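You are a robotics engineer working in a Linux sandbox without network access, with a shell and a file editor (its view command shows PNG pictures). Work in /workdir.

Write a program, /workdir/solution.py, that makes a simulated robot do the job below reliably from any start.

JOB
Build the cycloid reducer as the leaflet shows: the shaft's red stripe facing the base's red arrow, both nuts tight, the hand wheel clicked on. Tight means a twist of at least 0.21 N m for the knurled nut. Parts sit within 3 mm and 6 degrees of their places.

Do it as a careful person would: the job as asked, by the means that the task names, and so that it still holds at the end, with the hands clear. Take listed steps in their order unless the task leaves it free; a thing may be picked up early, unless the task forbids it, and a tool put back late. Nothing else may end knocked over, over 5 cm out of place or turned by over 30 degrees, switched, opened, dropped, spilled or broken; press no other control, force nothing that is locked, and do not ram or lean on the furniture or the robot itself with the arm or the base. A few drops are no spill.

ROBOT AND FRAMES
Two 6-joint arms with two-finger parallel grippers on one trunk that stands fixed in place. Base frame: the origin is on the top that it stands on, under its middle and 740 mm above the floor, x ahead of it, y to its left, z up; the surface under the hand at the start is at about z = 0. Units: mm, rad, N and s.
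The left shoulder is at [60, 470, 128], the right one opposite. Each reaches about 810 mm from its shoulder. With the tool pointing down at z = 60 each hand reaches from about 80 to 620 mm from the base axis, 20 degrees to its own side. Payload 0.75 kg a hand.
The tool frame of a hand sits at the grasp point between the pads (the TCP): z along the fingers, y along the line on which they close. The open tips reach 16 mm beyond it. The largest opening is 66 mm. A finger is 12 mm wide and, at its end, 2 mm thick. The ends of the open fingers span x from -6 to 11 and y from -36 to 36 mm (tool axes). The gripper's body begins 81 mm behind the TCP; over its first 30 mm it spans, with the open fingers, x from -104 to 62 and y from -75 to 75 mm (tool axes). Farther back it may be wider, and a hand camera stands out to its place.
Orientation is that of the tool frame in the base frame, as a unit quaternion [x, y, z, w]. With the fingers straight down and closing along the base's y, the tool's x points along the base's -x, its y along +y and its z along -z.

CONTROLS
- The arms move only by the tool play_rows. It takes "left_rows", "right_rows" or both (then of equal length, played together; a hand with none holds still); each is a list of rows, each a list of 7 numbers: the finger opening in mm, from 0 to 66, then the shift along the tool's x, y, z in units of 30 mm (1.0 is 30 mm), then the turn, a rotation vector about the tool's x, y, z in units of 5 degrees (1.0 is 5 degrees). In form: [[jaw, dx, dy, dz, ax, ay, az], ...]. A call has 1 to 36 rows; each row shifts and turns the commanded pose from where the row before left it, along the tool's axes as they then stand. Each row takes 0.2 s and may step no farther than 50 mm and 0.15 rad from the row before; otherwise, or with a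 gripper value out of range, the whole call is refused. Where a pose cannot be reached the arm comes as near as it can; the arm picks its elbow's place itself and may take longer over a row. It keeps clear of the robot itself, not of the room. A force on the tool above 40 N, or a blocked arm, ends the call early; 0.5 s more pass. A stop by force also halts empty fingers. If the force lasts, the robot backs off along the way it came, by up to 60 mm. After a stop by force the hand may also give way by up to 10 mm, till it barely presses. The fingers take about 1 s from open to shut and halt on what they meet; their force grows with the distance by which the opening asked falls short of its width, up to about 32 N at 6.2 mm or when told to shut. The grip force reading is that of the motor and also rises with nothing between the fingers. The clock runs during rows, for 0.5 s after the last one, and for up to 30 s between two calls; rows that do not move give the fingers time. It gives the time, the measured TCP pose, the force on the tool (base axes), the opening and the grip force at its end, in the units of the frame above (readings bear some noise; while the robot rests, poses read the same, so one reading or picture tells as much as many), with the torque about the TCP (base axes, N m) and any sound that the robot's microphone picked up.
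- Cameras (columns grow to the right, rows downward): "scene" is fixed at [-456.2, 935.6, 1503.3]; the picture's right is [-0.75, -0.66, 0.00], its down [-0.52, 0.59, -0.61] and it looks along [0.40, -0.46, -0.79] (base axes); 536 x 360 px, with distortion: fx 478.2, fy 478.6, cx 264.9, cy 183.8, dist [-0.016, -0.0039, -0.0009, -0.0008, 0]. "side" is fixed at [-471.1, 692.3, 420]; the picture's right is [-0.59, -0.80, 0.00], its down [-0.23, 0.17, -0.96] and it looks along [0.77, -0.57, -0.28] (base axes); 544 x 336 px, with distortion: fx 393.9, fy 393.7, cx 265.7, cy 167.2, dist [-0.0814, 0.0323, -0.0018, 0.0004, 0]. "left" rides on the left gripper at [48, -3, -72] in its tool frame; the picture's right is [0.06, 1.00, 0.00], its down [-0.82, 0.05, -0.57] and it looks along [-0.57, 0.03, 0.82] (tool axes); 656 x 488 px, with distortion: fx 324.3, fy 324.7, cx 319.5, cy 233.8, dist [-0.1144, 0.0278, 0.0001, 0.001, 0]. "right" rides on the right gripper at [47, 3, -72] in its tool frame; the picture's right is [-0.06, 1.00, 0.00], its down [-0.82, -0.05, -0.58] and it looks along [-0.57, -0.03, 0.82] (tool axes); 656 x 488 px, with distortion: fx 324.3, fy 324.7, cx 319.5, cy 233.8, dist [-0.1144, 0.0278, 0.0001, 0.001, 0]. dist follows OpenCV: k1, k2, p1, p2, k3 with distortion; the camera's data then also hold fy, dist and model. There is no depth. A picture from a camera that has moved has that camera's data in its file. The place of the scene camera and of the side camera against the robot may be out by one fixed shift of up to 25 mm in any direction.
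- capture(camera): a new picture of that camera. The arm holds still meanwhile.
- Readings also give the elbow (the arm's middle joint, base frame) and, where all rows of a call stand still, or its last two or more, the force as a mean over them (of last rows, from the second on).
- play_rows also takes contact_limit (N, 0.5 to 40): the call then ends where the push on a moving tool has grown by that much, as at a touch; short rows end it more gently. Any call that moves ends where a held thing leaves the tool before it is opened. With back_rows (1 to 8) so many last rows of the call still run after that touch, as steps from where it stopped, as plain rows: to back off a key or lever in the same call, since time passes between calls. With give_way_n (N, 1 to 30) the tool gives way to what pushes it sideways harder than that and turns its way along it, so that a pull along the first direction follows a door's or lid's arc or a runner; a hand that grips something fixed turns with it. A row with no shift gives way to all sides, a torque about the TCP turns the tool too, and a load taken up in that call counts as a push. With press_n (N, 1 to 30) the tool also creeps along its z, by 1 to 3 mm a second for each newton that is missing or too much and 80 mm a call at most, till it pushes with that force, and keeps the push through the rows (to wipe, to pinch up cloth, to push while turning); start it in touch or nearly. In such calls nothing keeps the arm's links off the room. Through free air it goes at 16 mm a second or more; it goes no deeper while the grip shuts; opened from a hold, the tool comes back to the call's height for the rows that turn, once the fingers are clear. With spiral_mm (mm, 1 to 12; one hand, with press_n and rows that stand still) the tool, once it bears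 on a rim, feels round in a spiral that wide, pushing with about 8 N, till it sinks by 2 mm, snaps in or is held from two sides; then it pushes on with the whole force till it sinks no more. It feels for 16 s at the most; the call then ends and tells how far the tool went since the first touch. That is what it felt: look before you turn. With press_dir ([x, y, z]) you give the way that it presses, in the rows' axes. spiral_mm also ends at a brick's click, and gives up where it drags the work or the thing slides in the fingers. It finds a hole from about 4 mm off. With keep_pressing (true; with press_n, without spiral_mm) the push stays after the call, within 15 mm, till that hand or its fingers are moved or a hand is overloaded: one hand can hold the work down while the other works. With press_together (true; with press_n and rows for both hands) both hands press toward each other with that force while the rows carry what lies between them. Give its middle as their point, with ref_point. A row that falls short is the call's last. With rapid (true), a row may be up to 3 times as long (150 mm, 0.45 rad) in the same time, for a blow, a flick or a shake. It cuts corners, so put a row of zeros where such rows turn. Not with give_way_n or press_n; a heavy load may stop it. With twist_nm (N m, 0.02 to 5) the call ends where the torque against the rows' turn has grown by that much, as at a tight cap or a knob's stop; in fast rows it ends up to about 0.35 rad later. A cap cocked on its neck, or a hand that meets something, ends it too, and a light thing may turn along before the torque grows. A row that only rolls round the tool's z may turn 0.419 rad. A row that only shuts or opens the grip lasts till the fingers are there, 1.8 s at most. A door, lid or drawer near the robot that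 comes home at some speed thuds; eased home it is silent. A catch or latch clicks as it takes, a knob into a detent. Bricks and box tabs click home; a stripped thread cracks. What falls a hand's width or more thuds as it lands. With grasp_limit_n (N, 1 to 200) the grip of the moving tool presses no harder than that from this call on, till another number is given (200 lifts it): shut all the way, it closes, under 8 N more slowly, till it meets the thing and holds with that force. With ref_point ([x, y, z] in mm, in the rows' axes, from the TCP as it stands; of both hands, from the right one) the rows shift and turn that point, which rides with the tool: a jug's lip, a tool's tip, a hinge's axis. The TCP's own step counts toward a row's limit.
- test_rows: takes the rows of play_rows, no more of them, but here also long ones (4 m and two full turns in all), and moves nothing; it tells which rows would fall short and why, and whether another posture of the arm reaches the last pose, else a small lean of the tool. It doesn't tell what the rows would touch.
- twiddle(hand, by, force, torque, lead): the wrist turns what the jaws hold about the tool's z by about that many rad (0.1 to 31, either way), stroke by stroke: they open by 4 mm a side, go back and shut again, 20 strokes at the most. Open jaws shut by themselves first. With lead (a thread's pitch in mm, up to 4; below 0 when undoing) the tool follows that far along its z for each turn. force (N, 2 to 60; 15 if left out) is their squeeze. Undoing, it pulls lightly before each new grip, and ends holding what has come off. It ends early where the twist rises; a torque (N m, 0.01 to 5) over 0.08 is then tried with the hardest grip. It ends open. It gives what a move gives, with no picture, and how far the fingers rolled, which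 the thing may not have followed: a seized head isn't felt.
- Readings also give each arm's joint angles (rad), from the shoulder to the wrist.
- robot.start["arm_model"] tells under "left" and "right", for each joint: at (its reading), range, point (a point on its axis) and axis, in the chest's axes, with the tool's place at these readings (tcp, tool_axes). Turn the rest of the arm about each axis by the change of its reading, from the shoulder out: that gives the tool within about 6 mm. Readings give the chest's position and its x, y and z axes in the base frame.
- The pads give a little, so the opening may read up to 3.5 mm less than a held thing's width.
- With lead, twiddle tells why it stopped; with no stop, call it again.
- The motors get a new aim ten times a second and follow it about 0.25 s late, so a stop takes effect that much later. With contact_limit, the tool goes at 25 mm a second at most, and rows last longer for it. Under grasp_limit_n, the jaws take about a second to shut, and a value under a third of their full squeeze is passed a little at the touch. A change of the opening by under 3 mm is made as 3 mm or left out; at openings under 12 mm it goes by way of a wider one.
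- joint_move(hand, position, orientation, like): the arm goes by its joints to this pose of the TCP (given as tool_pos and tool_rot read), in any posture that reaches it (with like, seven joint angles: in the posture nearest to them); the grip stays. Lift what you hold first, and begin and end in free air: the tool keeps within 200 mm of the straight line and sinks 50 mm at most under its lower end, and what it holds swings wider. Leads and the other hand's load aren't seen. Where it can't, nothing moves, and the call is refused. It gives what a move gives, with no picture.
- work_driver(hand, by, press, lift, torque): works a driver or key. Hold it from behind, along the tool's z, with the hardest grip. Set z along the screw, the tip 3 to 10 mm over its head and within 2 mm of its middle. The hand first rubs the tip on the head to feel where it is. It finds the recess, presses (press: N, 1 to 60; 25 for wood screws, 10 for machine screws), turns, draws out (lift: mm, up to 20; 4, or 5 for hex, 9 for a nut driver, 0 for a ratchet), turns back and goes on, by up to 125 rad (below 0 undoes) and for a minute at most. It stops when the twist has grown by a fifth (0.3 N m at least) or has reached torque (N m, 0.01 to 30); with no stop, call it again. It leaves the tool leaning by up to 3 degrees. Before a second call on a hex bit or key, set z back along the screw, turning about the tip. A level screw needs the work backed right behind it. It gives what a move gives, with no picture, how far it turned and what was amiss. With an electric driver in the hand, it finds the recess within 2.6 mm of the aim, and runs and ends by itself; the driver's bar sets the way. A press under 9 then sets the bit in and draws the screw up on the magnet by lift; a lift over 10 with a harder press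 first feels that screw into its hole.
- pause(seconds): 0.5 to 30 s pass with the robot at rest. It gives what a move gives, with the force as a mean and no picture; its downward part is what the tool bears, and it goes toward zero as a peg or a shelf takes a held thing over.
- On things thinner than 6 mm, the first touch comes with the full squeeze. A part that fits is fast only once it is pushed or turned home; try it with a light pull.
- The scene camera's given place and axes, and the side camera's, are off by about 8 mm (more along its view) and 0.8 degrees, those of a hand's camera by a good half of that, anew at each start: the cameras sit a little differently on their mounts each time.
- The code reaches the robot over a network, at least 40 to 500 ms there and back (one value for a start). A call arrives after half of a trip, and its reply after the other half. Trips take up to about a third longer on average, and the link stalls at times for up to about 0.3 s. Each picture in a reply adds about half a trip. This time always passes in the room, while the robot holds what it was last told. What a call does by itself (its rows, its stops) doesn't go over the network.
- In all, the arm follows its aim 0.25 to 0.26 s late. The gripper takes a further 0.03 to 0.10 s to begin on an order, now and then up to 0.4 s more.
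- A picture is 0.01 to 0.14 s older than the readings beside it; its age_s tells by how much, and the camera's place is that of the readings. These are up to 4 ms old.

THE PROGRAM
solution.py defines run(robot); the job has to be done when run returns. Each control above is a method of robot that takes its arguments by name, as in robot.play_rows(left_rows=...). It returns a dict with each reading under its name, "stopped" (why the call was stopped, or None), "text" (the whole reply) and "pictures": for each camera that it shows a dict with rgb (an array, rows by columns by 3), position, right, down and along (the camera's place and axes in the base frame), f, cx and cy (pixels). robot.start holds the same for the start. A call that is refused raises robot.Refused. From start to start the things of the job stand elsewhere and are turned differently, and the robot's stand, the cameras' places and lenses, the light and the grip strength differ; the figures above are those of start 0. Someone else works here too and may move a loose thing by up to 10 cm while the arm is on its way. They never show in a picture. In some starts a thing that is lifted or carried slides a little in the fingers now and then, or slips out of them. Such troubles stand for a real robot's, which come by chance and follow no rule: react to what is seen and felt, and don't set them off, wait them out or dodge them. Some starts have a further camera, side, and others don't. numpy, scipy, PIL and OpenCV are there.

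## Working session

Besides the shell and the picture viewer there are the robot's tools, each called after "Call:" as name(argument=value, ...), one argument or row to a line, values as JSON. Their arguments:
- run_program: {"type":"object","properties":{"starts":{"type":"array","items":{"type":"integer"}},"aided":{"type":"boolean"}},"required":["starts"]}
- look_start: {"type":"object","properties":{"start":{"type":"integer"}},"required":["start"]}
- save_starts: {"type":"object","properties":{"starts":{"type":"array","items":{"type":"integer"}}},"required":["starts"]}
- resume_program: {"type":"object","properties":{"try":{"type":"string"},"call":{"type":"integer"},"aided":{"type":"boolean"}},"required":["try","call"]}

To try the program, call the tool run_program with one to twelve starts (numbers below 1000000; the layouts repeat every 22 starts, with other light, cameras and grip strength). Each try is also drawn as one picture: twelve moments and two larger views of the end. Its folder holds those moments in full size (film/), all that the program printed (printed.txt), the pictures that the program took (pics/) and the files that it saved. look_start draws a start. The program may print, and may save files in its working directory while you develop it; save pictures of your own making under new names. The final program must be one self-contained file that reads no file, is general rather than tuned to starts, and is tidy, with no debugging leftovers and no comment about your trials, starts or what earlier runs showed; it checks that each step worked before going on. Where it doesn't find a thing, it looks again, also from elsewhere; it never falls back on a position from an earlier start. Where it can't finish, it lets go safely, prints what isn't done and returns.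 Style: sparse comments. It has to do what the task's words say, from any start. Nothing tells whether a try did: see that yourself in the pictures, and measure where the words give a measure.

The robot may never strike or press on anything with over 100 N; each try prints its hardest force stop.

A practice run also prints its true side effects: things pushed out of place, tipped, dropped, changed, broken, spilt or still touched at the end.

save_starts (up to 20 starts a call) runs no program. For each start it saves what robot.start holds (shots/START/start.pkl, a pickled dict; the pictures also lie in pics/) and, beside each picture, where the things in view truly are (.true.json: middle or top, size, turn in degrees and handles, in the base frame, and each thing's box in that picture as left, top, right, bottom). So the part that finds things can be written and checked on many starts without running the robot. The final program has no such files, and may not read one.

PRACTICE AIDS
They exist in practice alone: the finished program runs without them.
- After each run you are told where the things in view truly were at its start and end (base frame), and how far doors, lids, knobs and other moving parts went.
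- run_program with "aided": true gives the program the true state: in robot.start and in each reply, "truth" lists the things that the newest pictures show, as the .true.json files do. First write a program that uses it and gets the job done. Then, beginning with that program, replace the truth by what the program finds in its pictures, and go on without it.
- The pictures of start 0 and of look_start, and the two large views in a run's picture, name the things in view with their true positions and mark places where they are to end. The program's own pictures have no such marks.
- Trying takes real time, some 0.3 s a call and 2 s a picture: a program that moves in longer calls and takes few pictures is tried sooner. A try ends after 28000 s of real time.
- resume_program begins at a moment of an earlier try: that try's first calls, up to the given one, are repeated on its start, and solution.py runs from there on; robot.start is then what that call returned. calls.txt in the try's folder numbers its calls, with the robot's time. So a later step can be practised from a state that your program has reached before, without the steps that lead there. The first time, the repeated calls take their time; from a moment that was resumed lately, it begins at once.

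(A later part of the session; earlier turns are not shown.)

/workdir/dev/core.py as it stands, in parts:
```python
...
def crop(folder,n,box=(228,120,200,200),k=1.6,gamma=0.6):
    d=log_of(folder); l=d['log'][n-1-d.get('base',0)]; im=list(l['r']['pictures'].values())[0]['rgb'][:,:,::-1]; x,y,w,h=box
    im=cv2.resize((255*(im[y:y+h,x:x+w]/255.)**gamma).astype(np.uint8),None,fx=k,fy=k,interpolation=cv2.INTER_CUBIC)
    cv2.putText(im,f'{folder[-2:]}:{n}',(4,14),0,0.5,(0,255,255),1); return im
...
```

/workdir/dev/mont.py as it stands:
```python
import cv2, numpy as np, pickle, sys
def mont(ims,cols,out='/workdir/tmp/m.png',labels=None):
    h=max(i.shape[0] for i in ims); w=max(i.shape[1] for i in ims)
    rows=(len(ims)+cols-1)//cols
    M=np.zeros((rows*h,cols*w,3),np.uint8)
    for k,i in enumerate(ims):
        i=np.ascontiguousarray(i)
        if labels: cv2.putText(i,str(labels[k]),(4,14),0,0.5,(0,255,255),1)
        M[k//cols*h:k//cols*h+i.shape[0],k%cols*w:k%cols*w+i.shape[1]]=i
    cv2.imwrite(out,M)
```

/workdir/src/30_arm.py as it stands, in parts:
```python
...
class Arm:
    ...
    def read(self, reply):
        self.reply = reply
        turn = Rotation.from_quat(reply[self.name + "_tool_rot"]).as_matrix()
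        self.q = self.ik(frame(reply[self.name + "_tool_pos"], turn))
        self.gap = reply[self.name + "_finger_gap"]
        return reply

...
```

```bash
cd /workdir; grep -n "pick nut" runs/015_start49/notes.txt; awk '/pick nut/{p=1} p' runs/015_start49/notes.txt | grep -v "  base \|  held \|settle" | sed -E 's/left_(force|mean force|wrist_torque): [^|]*\| //g; s/right joints allow[^|]*//; s/right_//g; s/left joints allow[^|]*//' | cut -c1-250 | head -110
```

```text
183:[259] pick nut right [345.   0.] off [ 0.47 -0.11  0.93] score 0.77
245:[312] pick nut right [30.  0.] off [-1.11 -1.13  1.1 ] score 0.86
[259] pick nut right [345.   0.] off [ 0.47 -0.11  0.93] score 0.77
[265]   miss [-0.02  0.7   0.04  0.26  0.39 -0.4 ] gap 26.2 force 25.9
[268]   foot [ -2.22  -0.05 100.42] [-0.2, 0.4, -1.9]
[268]   lined up [ -2.22  -0.05 100.42] cost -0.2
[276]   foot [-0.72 -0.26 79.31] [2.4, 1.3, -3.0]
[278]   stroke False True 2.74 time_s: 660.7 | force: [1.4, 1.2, 0.2] | wrist_torque: [-0.41, 0.13, 0.04] | | stops so far: 1, the hardest at 40 N
[279]   foot [ 0.1  -0.34 78.91] [1.4, 1.2, 0.2]
[282]   back [ 0.41  0.   18.57]
[283]   stroke False True 2.75 time_s: 670.6 | force: [0.1, -1.7, -1.3] | wrist_torque: [0.18, -0.06, 0.04] | | stops so far: 1, the hardest at 40 N
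[284]   foot [ 0.21 -0.36 77.94] [0.1, -1.7, -1.3]
[287]   back [ 1.23  0.   19.83]
[288]   stroke False True 2.74 time_s: 680.4 | force: [-0.1, -1.9, 0.8] | wrist_torque: [0.16, -0.13, 0.0] | | stops so far: 1, the hardest at 40 N
[289]   foot [ 0.17 -0.38 76.79] [-0.1, -1.9, 0.8]
[291]   back [-0.18  0.   19.98]
[292]   stroke False True 2.73 time_s: 688.8 | force: [0.7, 0.5, -1.1] | wrist_torque: [-0.24, 0.11, 0.02] | | stops so far: 1, the hardest at 40 N
[293]   foot [ 0.32 -0.5  75.88] [0.7, 0.5, -1.1]
[295]   back [ 0.56  0.   20.48]
[296]   stroke False True 2.74 time_s: 697.1 | force: [-0.4, 0.3, 0.0] | wrist_torque: [-0.26, 0.07, 0.05] | | stops so far: 1, the hardest at 40 N
[297]   foot [ 0.36 -0.42 74.74] [-0.4, 0.3, 0.0]
[299]   back [-0.09  0.   21.64]
[300]   stroke False True 2.74 time_s: 705.9 | force: [-1.5, -1.0, -0.2] | wrist_torque: [0.11, 0.02, 0.02] | | stops so far: 1, the hardest at 40 N
[301]   foot [ 0.3  -0.38 73.52] [-1.5, -1.0, -0.2]
[303]   back [ 0.06  0.   22.29]
[305]   stroke True False 2.6 time_s: 721.6 | force: [0.9, 1.9, 1.7] | wrist_torque: [-0.13, -0.06, -0.17] | | stops so far: 1, the hardest at 40 N | stopped in row 11 (right hand): the torque grew by the amount asked; the commanded pose is now the m
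[306]   foot [ 1.12 -0.28 73.09] [0.9, 1.9, 1.7]
[307]   pause time_s: 723.8 | force: [0.4, 1.9, 1.2] | mean force: [0.49, 2.11, 1.18] | wrist_torque: [-0.28, -0.14, -0.12] | stops so far: 1, the hardest at 40 N
[310] == state 310
[312] pick nut right [30.  0.] off [-1.11 -1.13  1.1 ] score 0.86
[315]   miss [ 0.95 -0.6   1.29 -0.12  0.22 -0.12] gap 26.0 force 26.5
[318]   foot [ -2.54   1.44 102.36] [-3.2, -11.0, -5.7]
[318]   lined up [ -2.54   1.44 102.36] cost 2.7
[326]   foot [-1.1  -0.48 87.83] [-3.9, -12.4, -3.4]
[326]   BLOCKED at 88
[327]   spiral time_s: 774.5 | force: [3.5, 17.3, 8.2] | mean force: [-0.75, -3.82, 12.17] | wrist_torque: [-0.63, 0.07, -0.02] | | the right tool went since the first touch: [1.8, 1.5, -6.3] | stops so far: 1, the hardest at 40 N | stopped in row 3 
[328]   foot [-0.54  0.38 79.62] [3.5, 17.3, 8.2]
[331]   stroke False True 2.74 time_s: 780.6 | force: [-3.2, -5.6, -6.3] | wrist_torque: [-0.36, 0.0, 0.03] | | stops so far: 1, the hardest at 40 N
[332]   foot [-0.33 -0.2  77.65] [-3.2, -5.6, -6.3]
[335]   back [-0.15  0.   17.1 ]
[336]   stroke False True 2.75 time_s: 790.4 | force: [-0.5, -1.9, 0.2] | wrist_torque: [-0.27, 0.18, 0.06] | | stops so far: 1, the hardest at 40 N
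[337]   foot [-0.23 -0.11 76.63] [-0.5, -1.9, 0.2]
[339]   back [-0.32  0.   18.01]
[340]   stroke False True 2.73 time_s: 798.7 | force: [-2.5, -4.1, -1.3] | wrist_torque: [-0.06, 0.18, 0.03] | | stops so far: 1, the hardest at 40 N
[341]   foot [-0.22 -0.08 75.52] [-2.5, -4.1, -1.3]
[343]   back [-0.61  0.   19.51]
[344]   stroke False True 2.74 time_s: 807.2 | force: [-2.0, -6.0, -1.5] | wrist_torque: [-0.1, 0.09, 0.03] | | stops so far: 1, the hardest at 40 N
[345]   foot [-0.14 -0.02 74.51] [-2.0, -6.0, -1.5]
[347]   back [-0.49  0.   21.18]
[348]   stroke False True 2.74 time_s: 815.5 | force: [6.3, 18.1, 6.6] | wrist_torque: [-0.45, 0.27, 0.01] | | stops so far: 1, the hardest at 40 N
[349]   foot [-0.15 -0.01 73.36] [6.3, 18.1, 6.6]
[351]   back [-0.29  0.   22.56]
[353]   stroke True True 2.74 time_s: 830.8 | force: [-3.3, -10.8, -2.3] | wrist_torque: [0.41, -0.03, 0.02] | | stops so far: 1, the hardest at 40 N
[354]   foot [-0.15  0.   72.34] [-3.3, -10.8, -2.3]
[356]   back [-1.36  0.   23.07]
[358]   stroke True True 2.73 time_s: 846.7 | force: [3.6, 12.1, -0.8] | wrist_torque: [-0.33, 0.26, 0.29] | | stops so far: 1, the hardest at 40 N
[359]   foot [-0.13 -0.01 71.45] [3.6, 12.1, -0.8]
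[361]   back [-0.51  0.   23.68]
[362]   stroke True False -2.66 time_s: 852.8 | force: [1.0, -0.9, 0.2] | wrist_torque: [-0.07, -0.06, -0.15] | | stops so far: 1, the hardest at 40 N | stopped in row 4 (right hand): the torque grew by the amount asked; the commanded pose is now the
[363]   foot [ 0.83 -0.94 73.34] [1.0, -0.9, 0.2]
[364]   pause time_s: 854.5 | force: [0.3, 4.4, -0.2] | mean force: [0.92, 3.28, 0.17] | wrist_torque: [-0.17, -0.17, -0.08] | stops so far: 1, the hardest at 40 N
[367] == state 367
[369]   shaft 0.91 [-0.07 -0.03  0.43  0.    0.    0.91] 0.88 50 base 0.76
[372] pick wheel left [315.  10.] off [-0.42 -0.83  0.24] score 0.7
[375]   miss [ 1.26  0.25  1.01  0.23  0.36 -0.01] gap 36.7 force 26.5
[377]   foot [  0.93  -1.18 116.47] [-3.0, 9.9, -6.3]
[377]   lined up [  0.93  -1.18 116.47] cost 2.2
[382]   foot [ 1.31 -0.34 94.87] [5.0, -18.0, 3.9]
[384]   press 5 time_s: 894.6 | force: [0.7, -0.3, -0.1] | mean force: [1.02, -0.28, 0.17] | wrist_torque: [0.08, 0.07, 0.04] | | stops so far: 1, the hardest at 40 N
[385]   foot [-0.61 -0.02 90.51] [5.7, -19.7, 13.2]
[386]   press 12 time_s: 897.1 | force: [1.6, -0.2, 1.1] | mean force: [0.63, -0.12, 0.33] | wrist_torque: [0.04, 0.02, 0.06] | | stops so far: 1, the hardest at 40 N
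[387]   foot [-0.76 -0.03 90.02] [4.5, -17.1, 17.5]
[388]   press 20 time_s: 899.6 | force: [0.6, -0.6, -0.5] | mean force: [0.79, -0.1, 0.03] | wrist_torque: [0.07, 0.04, 0.05] | | stops so far: 1, the hardest at 40 N
[389]   foot [-1.69 -0.31 90.32] [4.5, -11.5, 23.6]
[390]   press 30 time_s: 902.0 | force: [1.1, 0.4, 0.0] | mean force: [0.74, -0.24, 0.29] | wrist_torque: [0.02, 0.05, 0.0] | | heard: snap | stops so far: 1, the hardest at 40 N
[391]   foot [-2.04 -0.62 89.33] [1.8, -5.4, 33.3]
[393]   pull 92
[394]   foot [ 1.53  0.39 90.21] [-2.4, 6.0, -8.4]
[395]   pull 95
[396]   foot [ 1.43  0.27 92.05] [-3.1, 3.8, -9.0]
[397]   pull 98
[398]   foot [ 1.33  0.41 92.  ] [-0.3, 0.1, -8.3]
[399]   pull 90
[400]   foot [ 1.65  0.38 91.8 ] [-4.4, 10.7, -9.1]
[401]   pull 86
[402]   foot [ 0.8   0.13 89.92] [0.0, -2.4, -1.0]
[404] == state 404
```

```bash
cd /workdir; grep "found shaft" runs/01[35]_start61/notes.txt; grep "pick shaft" runs/013_start61/notes.txt; awk -F'[][]' '$2>95' runs/015_start61/notes.txt | grep -v "  base \|settle" | cut -c1-150 | head -24; python - <<'E'
exec(open('/workdir/dev/core.py').read())
F='runs/015_start61'
ims=[crop(F,n,(128,0,400,400),1.3,0.8) for n in (52,59,67,69,92,95)]
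cv2.imwrite('tmp/m.png',np.vstack([np.hstack(ims[i:i+3]) for i in (0,3)]))
E
```

```text
runs/013_start61/notes.txt:[32] found shaft [420.73 265.75] 0.78
runs/015_start61/notes.txt:[32] found shaft [421.6  266.46] 0.77
[51] pick shaft left [345. -30.] off [ 4.88  1.35 -1.61] score 0.51
[100]   held [ 0.1   0.08  0.27 -0.    1.06 -0.6 ] 0.51 61
[100]   foot [ 1.23 -0.56 27.84] [0.2, -1.7, -2.6]
[102]   held [ 0.07 -0.06  0.18  0.26  0.07  0.52] 0.53 58
[102]   foot [ 2.64 -0.21 24.87] [-5.1, 9.1, -0.6]
[104]   held [-0.27 -0.    0.35  0.33 -2.34 -0.08] 0.54 65
[104]   foot [ 3.1   0.02 25.48] [1.3, -3.6, 4.8]
[104] TROUBLE the shaft sticks above its seat
[104] == state 104
[108]   held [ 0.04  0.03 -0.17 -0.12 -0.13 -0.92] 0.48 66
[109]   set down [ 0.03 -1.37  6.63]
[114] TROUBLE the shaft is not where it was
[114] == state 114
[160] TROUBLE no shaft was found
[160] == state 160
[194] TROUBLE no shaft was found
```

View /workdir/tmp/m.png

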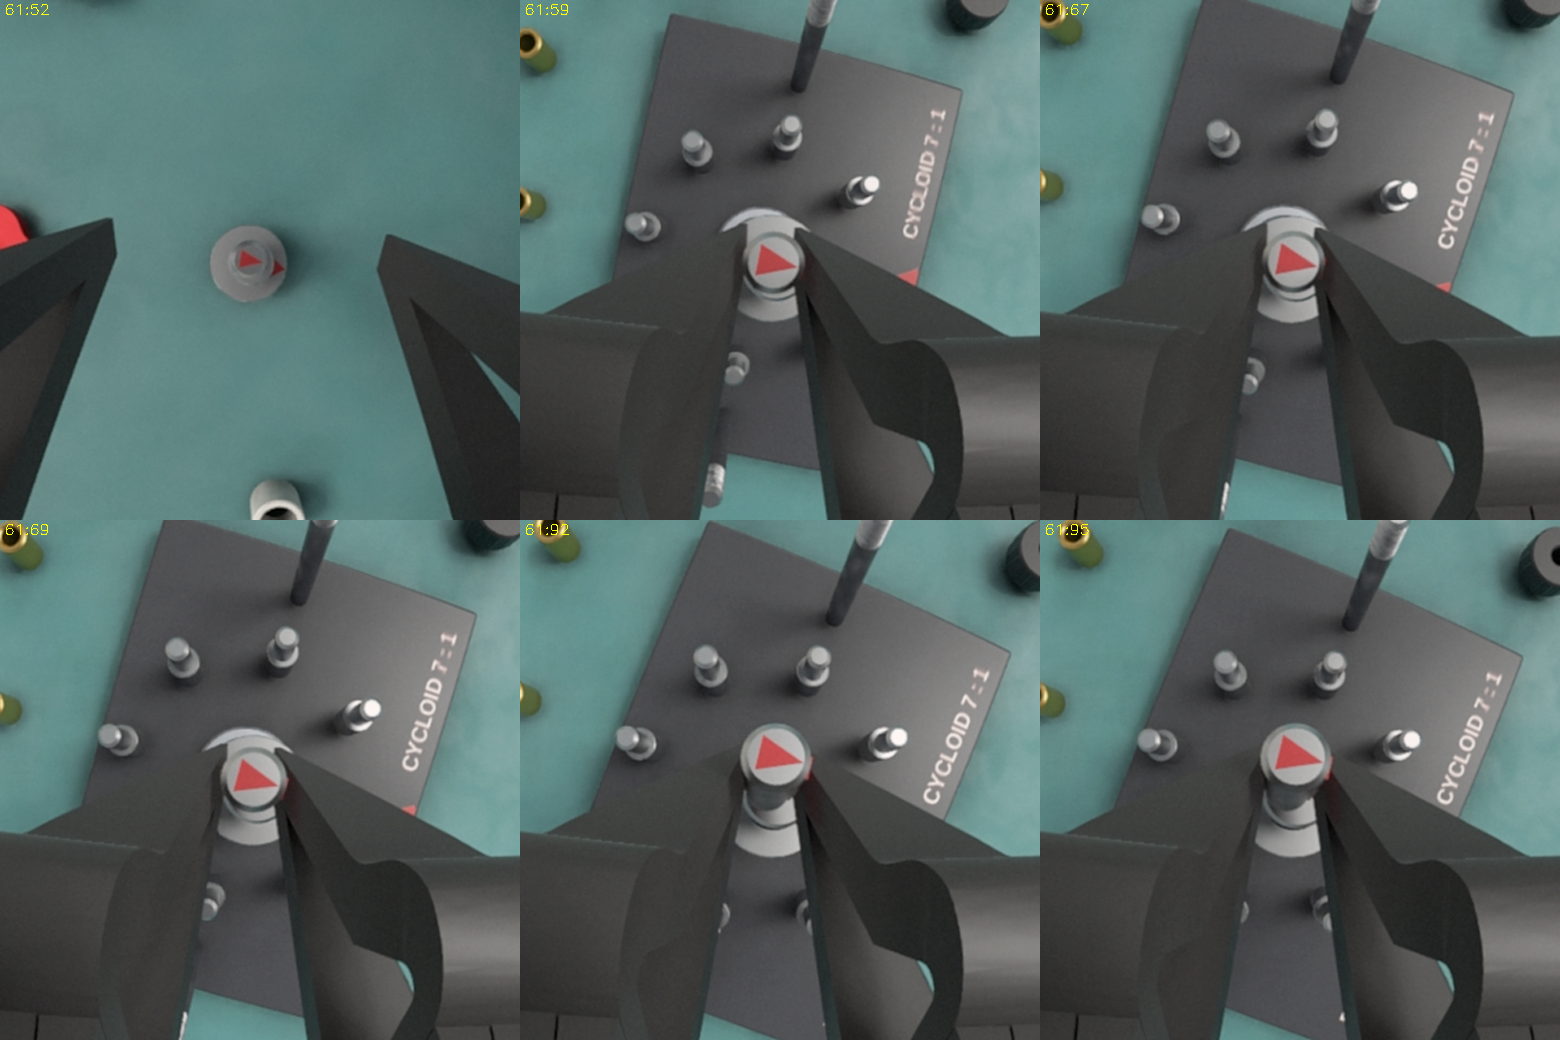

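```bash
cd /workdir; ls; wc -l src/*.py; cat solution.py; cat src/00_geom.py src/10_vision.py
```

```text
dev
pics
runs
shots
solution.py
src
start0
tmp
  111 src/00_geom.py
  252 src/10_vision.py
   88 src/20_parts.py
  237 src/30_arm.py
  100 src/40_find.py
  110 src/41_spot.py
  180 src/50_plan.py
  155 src/60_cell.py
  179 src/70_hold.py
  192 src/80_job.py
 1604 total
import os; os.environ['OMP_NUM_THREADS']=os.environ['OPENBLAS_NUM_THREADS']='1'
import sys; sys.path.insert(0,'/workdir/dev')
from core import *
def run(robot):
    robot=REC[0]=Rec(robot); SPOIL[:]=[3,3,-3]
    try:
        job=Job(robot); job.survey(); dump_job(job)
        job.steps=[s if s[0].kind not in (ROLLER,BUSH,DISC) else [] for s in job.steps]
        job.assemble()
        for arm in job.arms: job.park(arm)
    except Trouble as t: print('TROUBLE',t)
    finally: robot.save()
"""Builds the cycloid reducer with two arms, guided by the hand cameras. Units: mm, N; angles as named."""
import itertools
import math

import cv2
import numpy as np
from scipy import ndimage
from scipy.optimize import least_squares, linear_sum_assignment
from scipy.spatial.transform import Rotation

norm = np.linalg.norm


class Trouble(Exception):
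    """A step did not work."""


# ---------------------------------------------------------------- geometry

def rx(a):
    c, s = math.cos(a), math.sin(a)
    return np.array([[1, 0, 0], [0, c, -s], [0, s, c]])


def ry(a):
    c, s = math.cos(a), math.sin(a)
    return np.array([[c, 0, s], [0, 1, 0], [-s, 0, c]])


def rz(a):
    c, s = math.cos(a), math.sin(a)
    return np.array([[c, -s, 0], [s, c, 0], [0, 0, 1]])


def rotation(vector):
    return cv2.Rodrigues(np.asarray(vector, float))[0]


def rotvec(R):
    return Rotation.from_matrix(R).as_rotvec()


def frame(p=(0, 0, 0), R=np.eye(3)):
    T = np.eye(4)
    T[:3, :3], T[:3, 3] = R, p
    return T


def inv(T):
    return frame(-T[:3, :3].T @ T[:3, 3], T[:3, :3].T)


def apply(T, X):
    return np.asarray(X, float) @ T[:3, :3].T + T[:3, 3]


def twist(x):
    """The pose for a shift in mm and a rotation vector in degrees."""
    return frame(x[:3], rotation(np.radians(x[3:6])))


def untwist(T):
    return np.r_[T[:3, 3], np.degrees(rotvec(T[:3, :3]))]


def shifted(T, x=0.0, y=0.0, z=0.0):
    return frame((x, y, z)) @ T


def heading(T):
    return math.atan2(T[1, 0], T[0, 0])


def lean(T):
    """Degrees between a pose's z axis and the vertical."""
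    return math.degrees(math.acos(np.clip(T[2, 2], -1, 1)))


def levelled(T, z=0.0):
    return frame((T[0, 3], T[1, 3], z), rz(heading(T)))


def azimuth(v):
    return math.atan2(v[1], v[0])


def tipped(v, angle):
    """The rotation that swings a downward axis toward the level direction v."""
    return rotation(np.array([v[1], -v[0], 0]) * angle / max(math.hypot(v[0], v[1]), 1e-9))


def wrap(a, period=2 * math.pi):
    return (a + period / 2) % period - period / 2


def polar(r, a):
    return np.array([r * math.cos(a), r * math.sin(a)])


def downward(yaw, tilt=0.0):
    """Tool axes with the fingers down, tipped by `tilt` toward `yaw`; the camera is on the far side from `yaw`."""
    return rz(yaw) @ ry(math.pi - tilt)


def between(A, B, step=30.0, turn=0.11):
    """Poses along the straight way from A (left out) to B."""
    spin = rotvec(A[:3, :3].T @ B[:3, :3])
    way = B[:3, 3] - A[:3, 3]
    n = int(max(norm(way) / step, norm(spin) / turn)) + 1
    return [frame(A[:3, 3] + way * i / n, A[:3, :3] @ rotation(spin * i / n)) for i in range(1, n + 1)]


# ---------------------------------------------------------------- edge models
# An edge row holds a point, its tangent, a point on the inner side, and +1/-1 if that side is the brighter/darker one.
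# A solid row is an upright cylinder: x, y, radius, bottom, top.

NO_EDGES = np.zeros((0, 10))


def ring(r, z, at=(0, 0), n=24, bright=0):
    a = (np.arange(n) + 0.5) * 2 * np.pi / n
    fixed = np.tile([at[0], at[1], z, bright], (n, 1))
    return np.c_[at[0] + r * np.cos(a), at[1] + r * np.sin(a), np.full(n, z), -np.sin(a), np.cos(a), 0 * a, fixed]


def line(a, b, inside, n=10, bright=0):
    a, b = np.array(a, float), np.array(b, float)
    t = (np.arange(n) + 0.5) / n
    return np.c_[a + t[:, None] * (b - a), np.tile(np.r_[(b - a) / norm(b - a), inside, bright], (n, 1))]


def outline(corners, z, n):
    P = np.c_[corners, np.full(len(corners), z)]
    return np.vstack([line(a, b, P.mean(0), n) for a, b in zip(P, np.roll(P, -1, axis=0))])


def flanks(solid, eye):
    x, y, r, z0, z1 = solid
    far = math.hypot(eye[0] - x, eye[1] - y)
    if far < 1.5 * r:
        return NO_EDGES
    toward, half = math.atan2(eye[1] - y, eye[0] - x), math.acos(r / far)
    sides = [polar(r, toward + s * half) + (x, y) for s in (-1, 1)]
    n = int(np.clip((z1 - z0) / 3, 1, 10))
    return np.vstack([line((*p, z0), (*p, z1), (x, y, (z0 + z1) / 2), n) for p in sides])


def unhidden(X, eye, solids):
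    """Which points have a free line of sight to the eye."""
    D = eye - X
    rise = np.where(abs(D[:, 2:]) < 1e-6, 1e-6, D[:, 2:])
    ta, tb = (solids[:, 3] + 0.05 - X[:, 2:]) / rise, (solids[:, 4] - 0.05 - X[:, 2:]) / rise
    t0, t1 = np.clip(np.minimum(ta, tb), 0, 1), np.clip(np.maximum(ta, tb), 0, 1)
    rel = solids[None, :, :2] - X[:, None, :2]
    t = np.clip((rel * D[:, None, :2]).sum(2) / np.maximum((D[:, :2] ** 2).sum(1), 1e-9)[:, None], t0, t1)
    miss = norm(rel - t[:, :, None] * D[:, None, :2], axis=2)
    return ~((t1 > t0) & (miss < solids[:, 2] - 0.3)).any(1)


def carried(E, T):
    return np.c_[apply(T, E[:, :3]), E[:, 3:6] @ T[:3, :3].T, apply(T, E[:, 6:9]), E[:, 9]]


class Shape:
    """A body of upright cylinders. `turned` ones show rims and flanks, `plain` ones only hide what is behind."""

    def __init__(self, turned=(), marks=(), plain=()):
        self.turned = np.array(turned, float).reshape(-1, 5)
        self.plain = np.array(plain, float).reshape(-1, 5)
        self.solids = np.vstack([self.turned, self.plain])
        self.marks = np.vstack([NO_EDGES, *marks])
        rims = [ring(r, z, (x, y), int(16 + 1.2 * r)) for x, y, r, z0, z1 in self.turned for z in (z0, z1)]
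        self.fixed = np.vstack([self.marks, *rims])

    def edges(self, eye):
        E = np.vstack([self.fixed, *(flanks(solid, eye) for solid in self.turned)])
        return E[unhidden(E[:, :3], eye, self.solids)]

    def plus(self, other, T):
        """This shape with another one standing upright at T."""
        def moved(solids):
            foot = apply(T, solids[:, [0, 1, 3]])
            return np.c_[foot[:, :2], solids[:, 2], foot[:, 2], solids[:, 4] + T[2, 3]]
        return type(self)(np.vstack([self.turned, moved(other.turned)]), [self.marks, carried(other.marks, T)],
                          np.vstack([self.plain, moved(other.plain)]))


class Posed:
    """A shape at the pose T in another frame."""

    def __init__(self, shape, T):
        self.shape, self.T = shape, T

    def edges(self, eye):
        return carried(self.shape.edges(apply(inv(self.T), eye)), self.T)


class Fingers:
    """The outline of both fingers in the tool frame."""
    CORNERS = np.array([(12.81, 10.97, -5), (7.77, 0.19, 19.92), (8.33, -0.06, 15.96), (-1.2, -0.1, 15.99),
                        (-19.02, 4.87, -32.97)])

    def __init__(self, gap):
        self.sides = [(self.CORNERS + (0, gap / 2, 0)) * (1, s, 1) for s in (-1, 1)]

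    def edges(self, eye):
        lines = []
        for back, front, a, b, inner in self.sides:
            inside = (a + back + inner) / 3
            lines += [line(0.95 * front + 0.05 * back, back, inside, 30, -1),
                      line(0.85 * a + 0.15 * b, 0.9 * b + 0.1 * a, inside, 10, -1),
                      line(0.97 * b + 0.03 * inner, inner, inside, 30, -1)]
        return np.vstack(lines)


# ---------------------------------------------------------------- pictures

class Lens:
    def __init__(self, picture):
        self.f = np.array([picture["f"], picture.get("fy", picture["f"])])
        self.c = np.array([picture["cx"], picture["cy"]])
        self.dist = np.array(picture.get("dist", np.zeros(5)), float)
        h, w = picture["rgb"].shape[:2]
        K = np.array([[self.f[0], 0, self.c[0]], [0, self.f[1], self.c[1]], [0, 0, 1]])
        pixels = np.dstack(np.meshgrid(np.arange(w), np.arange(h))).reshape(-1, 1, 2).astype(np.float32)
        flat = cv2.undistortPointsIter(pixels, K, self.dist, None, None, (cv2.TERM_CRITERIA_COUNT, 12, 0))
        self.rays = np.dstack([flat.reshape(h, w, 2), np.ones((h, w), np.float32)])

    def project(self, X):
        z = np.maximum(X[:, 2], 1)
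        x, y = X[:, 0] / z, X[:, 1] / z
        k1, k2, p1, p2, k3 = self.dist
        r2 = np.minimum(x * x + y * y, 2.5)
        g = 1 + r2 * (k1 + r2 * (k2 + r2 * k3))
        return np.c_[x * g + 2 * p1 * x * y + p2 * (r2 + 2 * x * x),
                     y * g + p1 * (r2 + 2 * y * y) + 2 * p2 * x * y] * self.f + self.c


def camera_pose(picture):
    u, _, v = np.linalg.svd(np.array([picture["right"], picture["down"], picture["along"]]).T)
    return frame(picture["position"], u @ v)


class Fit:
    """A shape's pose as found in a picture; `score` is the share of its edges that are there."""

    def __init__(self, pose, x, score=0.0, count=0, information=None):
        self.pose, self.x, self.score, self.count, self.information = pose, x, score, count, information


class View:
    """A hand camera's picture. `tool` and `camera` are the best guesses of where they truly were."""

    def __init__(self, arm, picture):
        self.arm, self.lens, self.rgb, self.gap, self.q = arm, arm.lens, picture["rgb"], arm.gap, arm.q
        self.soft = cv2.GaussianBlur(np.sqrt(self.rgb.astype(np.float32) + 4), (0, 0), 0.7)
        self.hidden = np.zeros(self.rgb.shape[:2], np.uint8)
        self.tints = None

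    @property
    def tool(self):
        return self.arm.true_pose(self.q)

    @property
    def camera(self):
        return self.tool @ self.arm.mount

    def pixels(self, X):
        return self.lens.project(apply(inv(self.camera), X))

    def hide_fingers(self):
        for corners in Fingers(self.gap).sides:
            back, front, a, b, inner = apply(inv(self.arm.mount), corners)
            covered = True
            for p, q in ((back, front), (a, b), (b, inner)):
                normal = np.cross(p, q)
                normal *= np.sign(normal @ (back + a + inner)) / norm(normal)
                covered = covered & (self.lens.rays @ normal.astype(np.float32) > -0.011)
            self.hidden[covered] = 1
        return self

    def silhouette(self, solids, T):
        mask = np.zeros_like(self.hidden)
        for x, y, r, z0, z1 in solids:
            X = apply(inv(self.camera) @ T, np.vstack([ring(r, z, (x, y))[:, :3] for z in (z0, z1)]))
            if X[:, 2].min() > 5:
                hull = cv2.convexHull(np.round(np.clip(self.lens.project(X), -2000, 2000) * 8).astype(np.int32))
                cv2.fillConvexPoly(mask, hull, 1, shift=3)
        return mask

    def hide(self, solids, T):
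        self.hidden |= cv2.dilate(self.silhouette(solids, T), np.ones((7, 7), np.uint8))

    def shows(self, uv, margin=3):
        h, w = self.hidden.shape
        i = np.clip(np.round(uv), 0, (w - 1, h - 1)).astype(int)
        inside = (uv > margin).all(1) & (uv < (w - 1 - margin, h - 1 - margin)).all(1)
        return inside & (self.hidden[i[:, 1], i[:, 0]] == 0)

    def match(self, E, T, reach):
        """For each model edge in sight: the picture's edge near it, the normal and a weight."""
        X = apply(T, E[:, :3])
        uv = self.lens.project(X)
        ok = self.shows(uv) & (X[:, 2] > 20)
        E, uv = E[ok], uv[ok]
        if len(E) < 8:
            return None
        along = self.lens.project(apply(T, E[:, :3] + 0.2 * E[:, 3:6])) - uv
        along /= np.maximum(norm(along, axis=1), 1e-9)[:, None]
        out = np.c_[along[:, 1], -along[:, 0]]
        out *= np.where(((uv - self.lens.project(apply(T, E[:, 6:9]))) * out).sum(1) < 0, -1, 1)[:, None]
        steps = np.arange(-reach - 1.5, reach + 1.51, 0.5)
        profile = 0
        for k in (-1, 0, 1):
            P = (uv[:, None] + steps[None, :, None] * out[:, None] + k * along[:, None]).astype(np.float32)
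            profile = profile + cv2.remap(self.soft, P, None, cv2.INTER_LINEAR, borderMode=cv2.BORDER_REPLICATE) / 3
        slope, steps = profile[:, 2:] - profile[:, :-2], steps[1:-1]
        light = slope.mean(2)
        colour = norm(slope - light[..., None], axis=2)
        m = np.where(E[:, 9:] == 0, np.sqrt(light ** 2 + 2 * colour ** 2), np.maximum(-light * E[:, 9:], 0))
        peak = (m[:, 1:-1] >= m[:, :-2]) & (m[:, 1:-1] > m[:, 2:])
        merit = np.where(peak, m[:, 1:-1], 0) * np.exp(-0.5 * (steps[1:-1] / (0.7 * reach)) ** 2)
        i, j = np.arange(len(E)), merit.argmax(1) + 1
        a, b, c = m[i, j - 1], m[i, j], m[i, j + 1]
        weight = np.where(merit.max(1) > 0, np.clip((b - 0.08) / 0.3, 0, 1), 0)
        offset = np.where(weight > 0, steps[j] + 0.25 * (a - c) / np.minimum(a - 2 * b + c, -1e-6), 0)
        return E[:, :3], uv + offset[:, None] * out, out, weight

    def fit(self, shape, guess, spread, reaches=(6, 4, 3, 2, 2), start=None):
        """Lays a shape's edges on the picture's. `spread` is how far the guess may be off along and about its axes."""
        spread = np.array(spread, float)
        free = np.flatnonzero(spread)
        prior = 1 / spread[free] ** 2
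        x = np.zeros(6) if start is None else np.array(start, float)
        seen_from = inv(self.camera) @ guess
        for reach in reaches:
            T = seen_from @ twist(x)
            found = self.match(shape.edges(inv(T)[:3, 3]), T, reach)
            if found is None:
                return Fit(guess, x)
            X, uv, out, weight = found
            tries = [x, *(x + 0.01 * np.eye(6)[free])]
            r, *others = [((self.lens.project(apply(seen_from @ twist(y), X)) - uv) * out).sum(1) for y in tries]
            J = (np.array(others) - r).T / 0.01
            step = np.zeros(len(free))
            for i in range(6):
                W = weight / (1 + ((r + J @ step) / max(0.6, 0.5 * reach * 0.8 ** i)) ** 2) ** 2
                step = -np.linalg.solve((J.T * W) @ J + np.diag(prior), (J.T * W) @ r + prior * x[free])
            x[free] += step
        good = (weight > 0.3) & (abs(r + J @ step) < 0.8)
        return Fit(guess @ twist(x), x, good.mean(), len(good), (J.T * W) @ J)

    def search(self, shape, guess, spread, starts, enough, reaches=(10, 7, 4, 3, 2, 2)):
        """The best fit from several starting points."""
        best = Fit(guess, np.zeros(6))
        for start in starts:
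            fit = self.fit(shape, guess, spread, reaches, start)
            if fit.score * min(1, fit.count / 40) > best.score * min(1, best.count / 40):
                best = fit
            if best.score > enough:
                break
        return best
```

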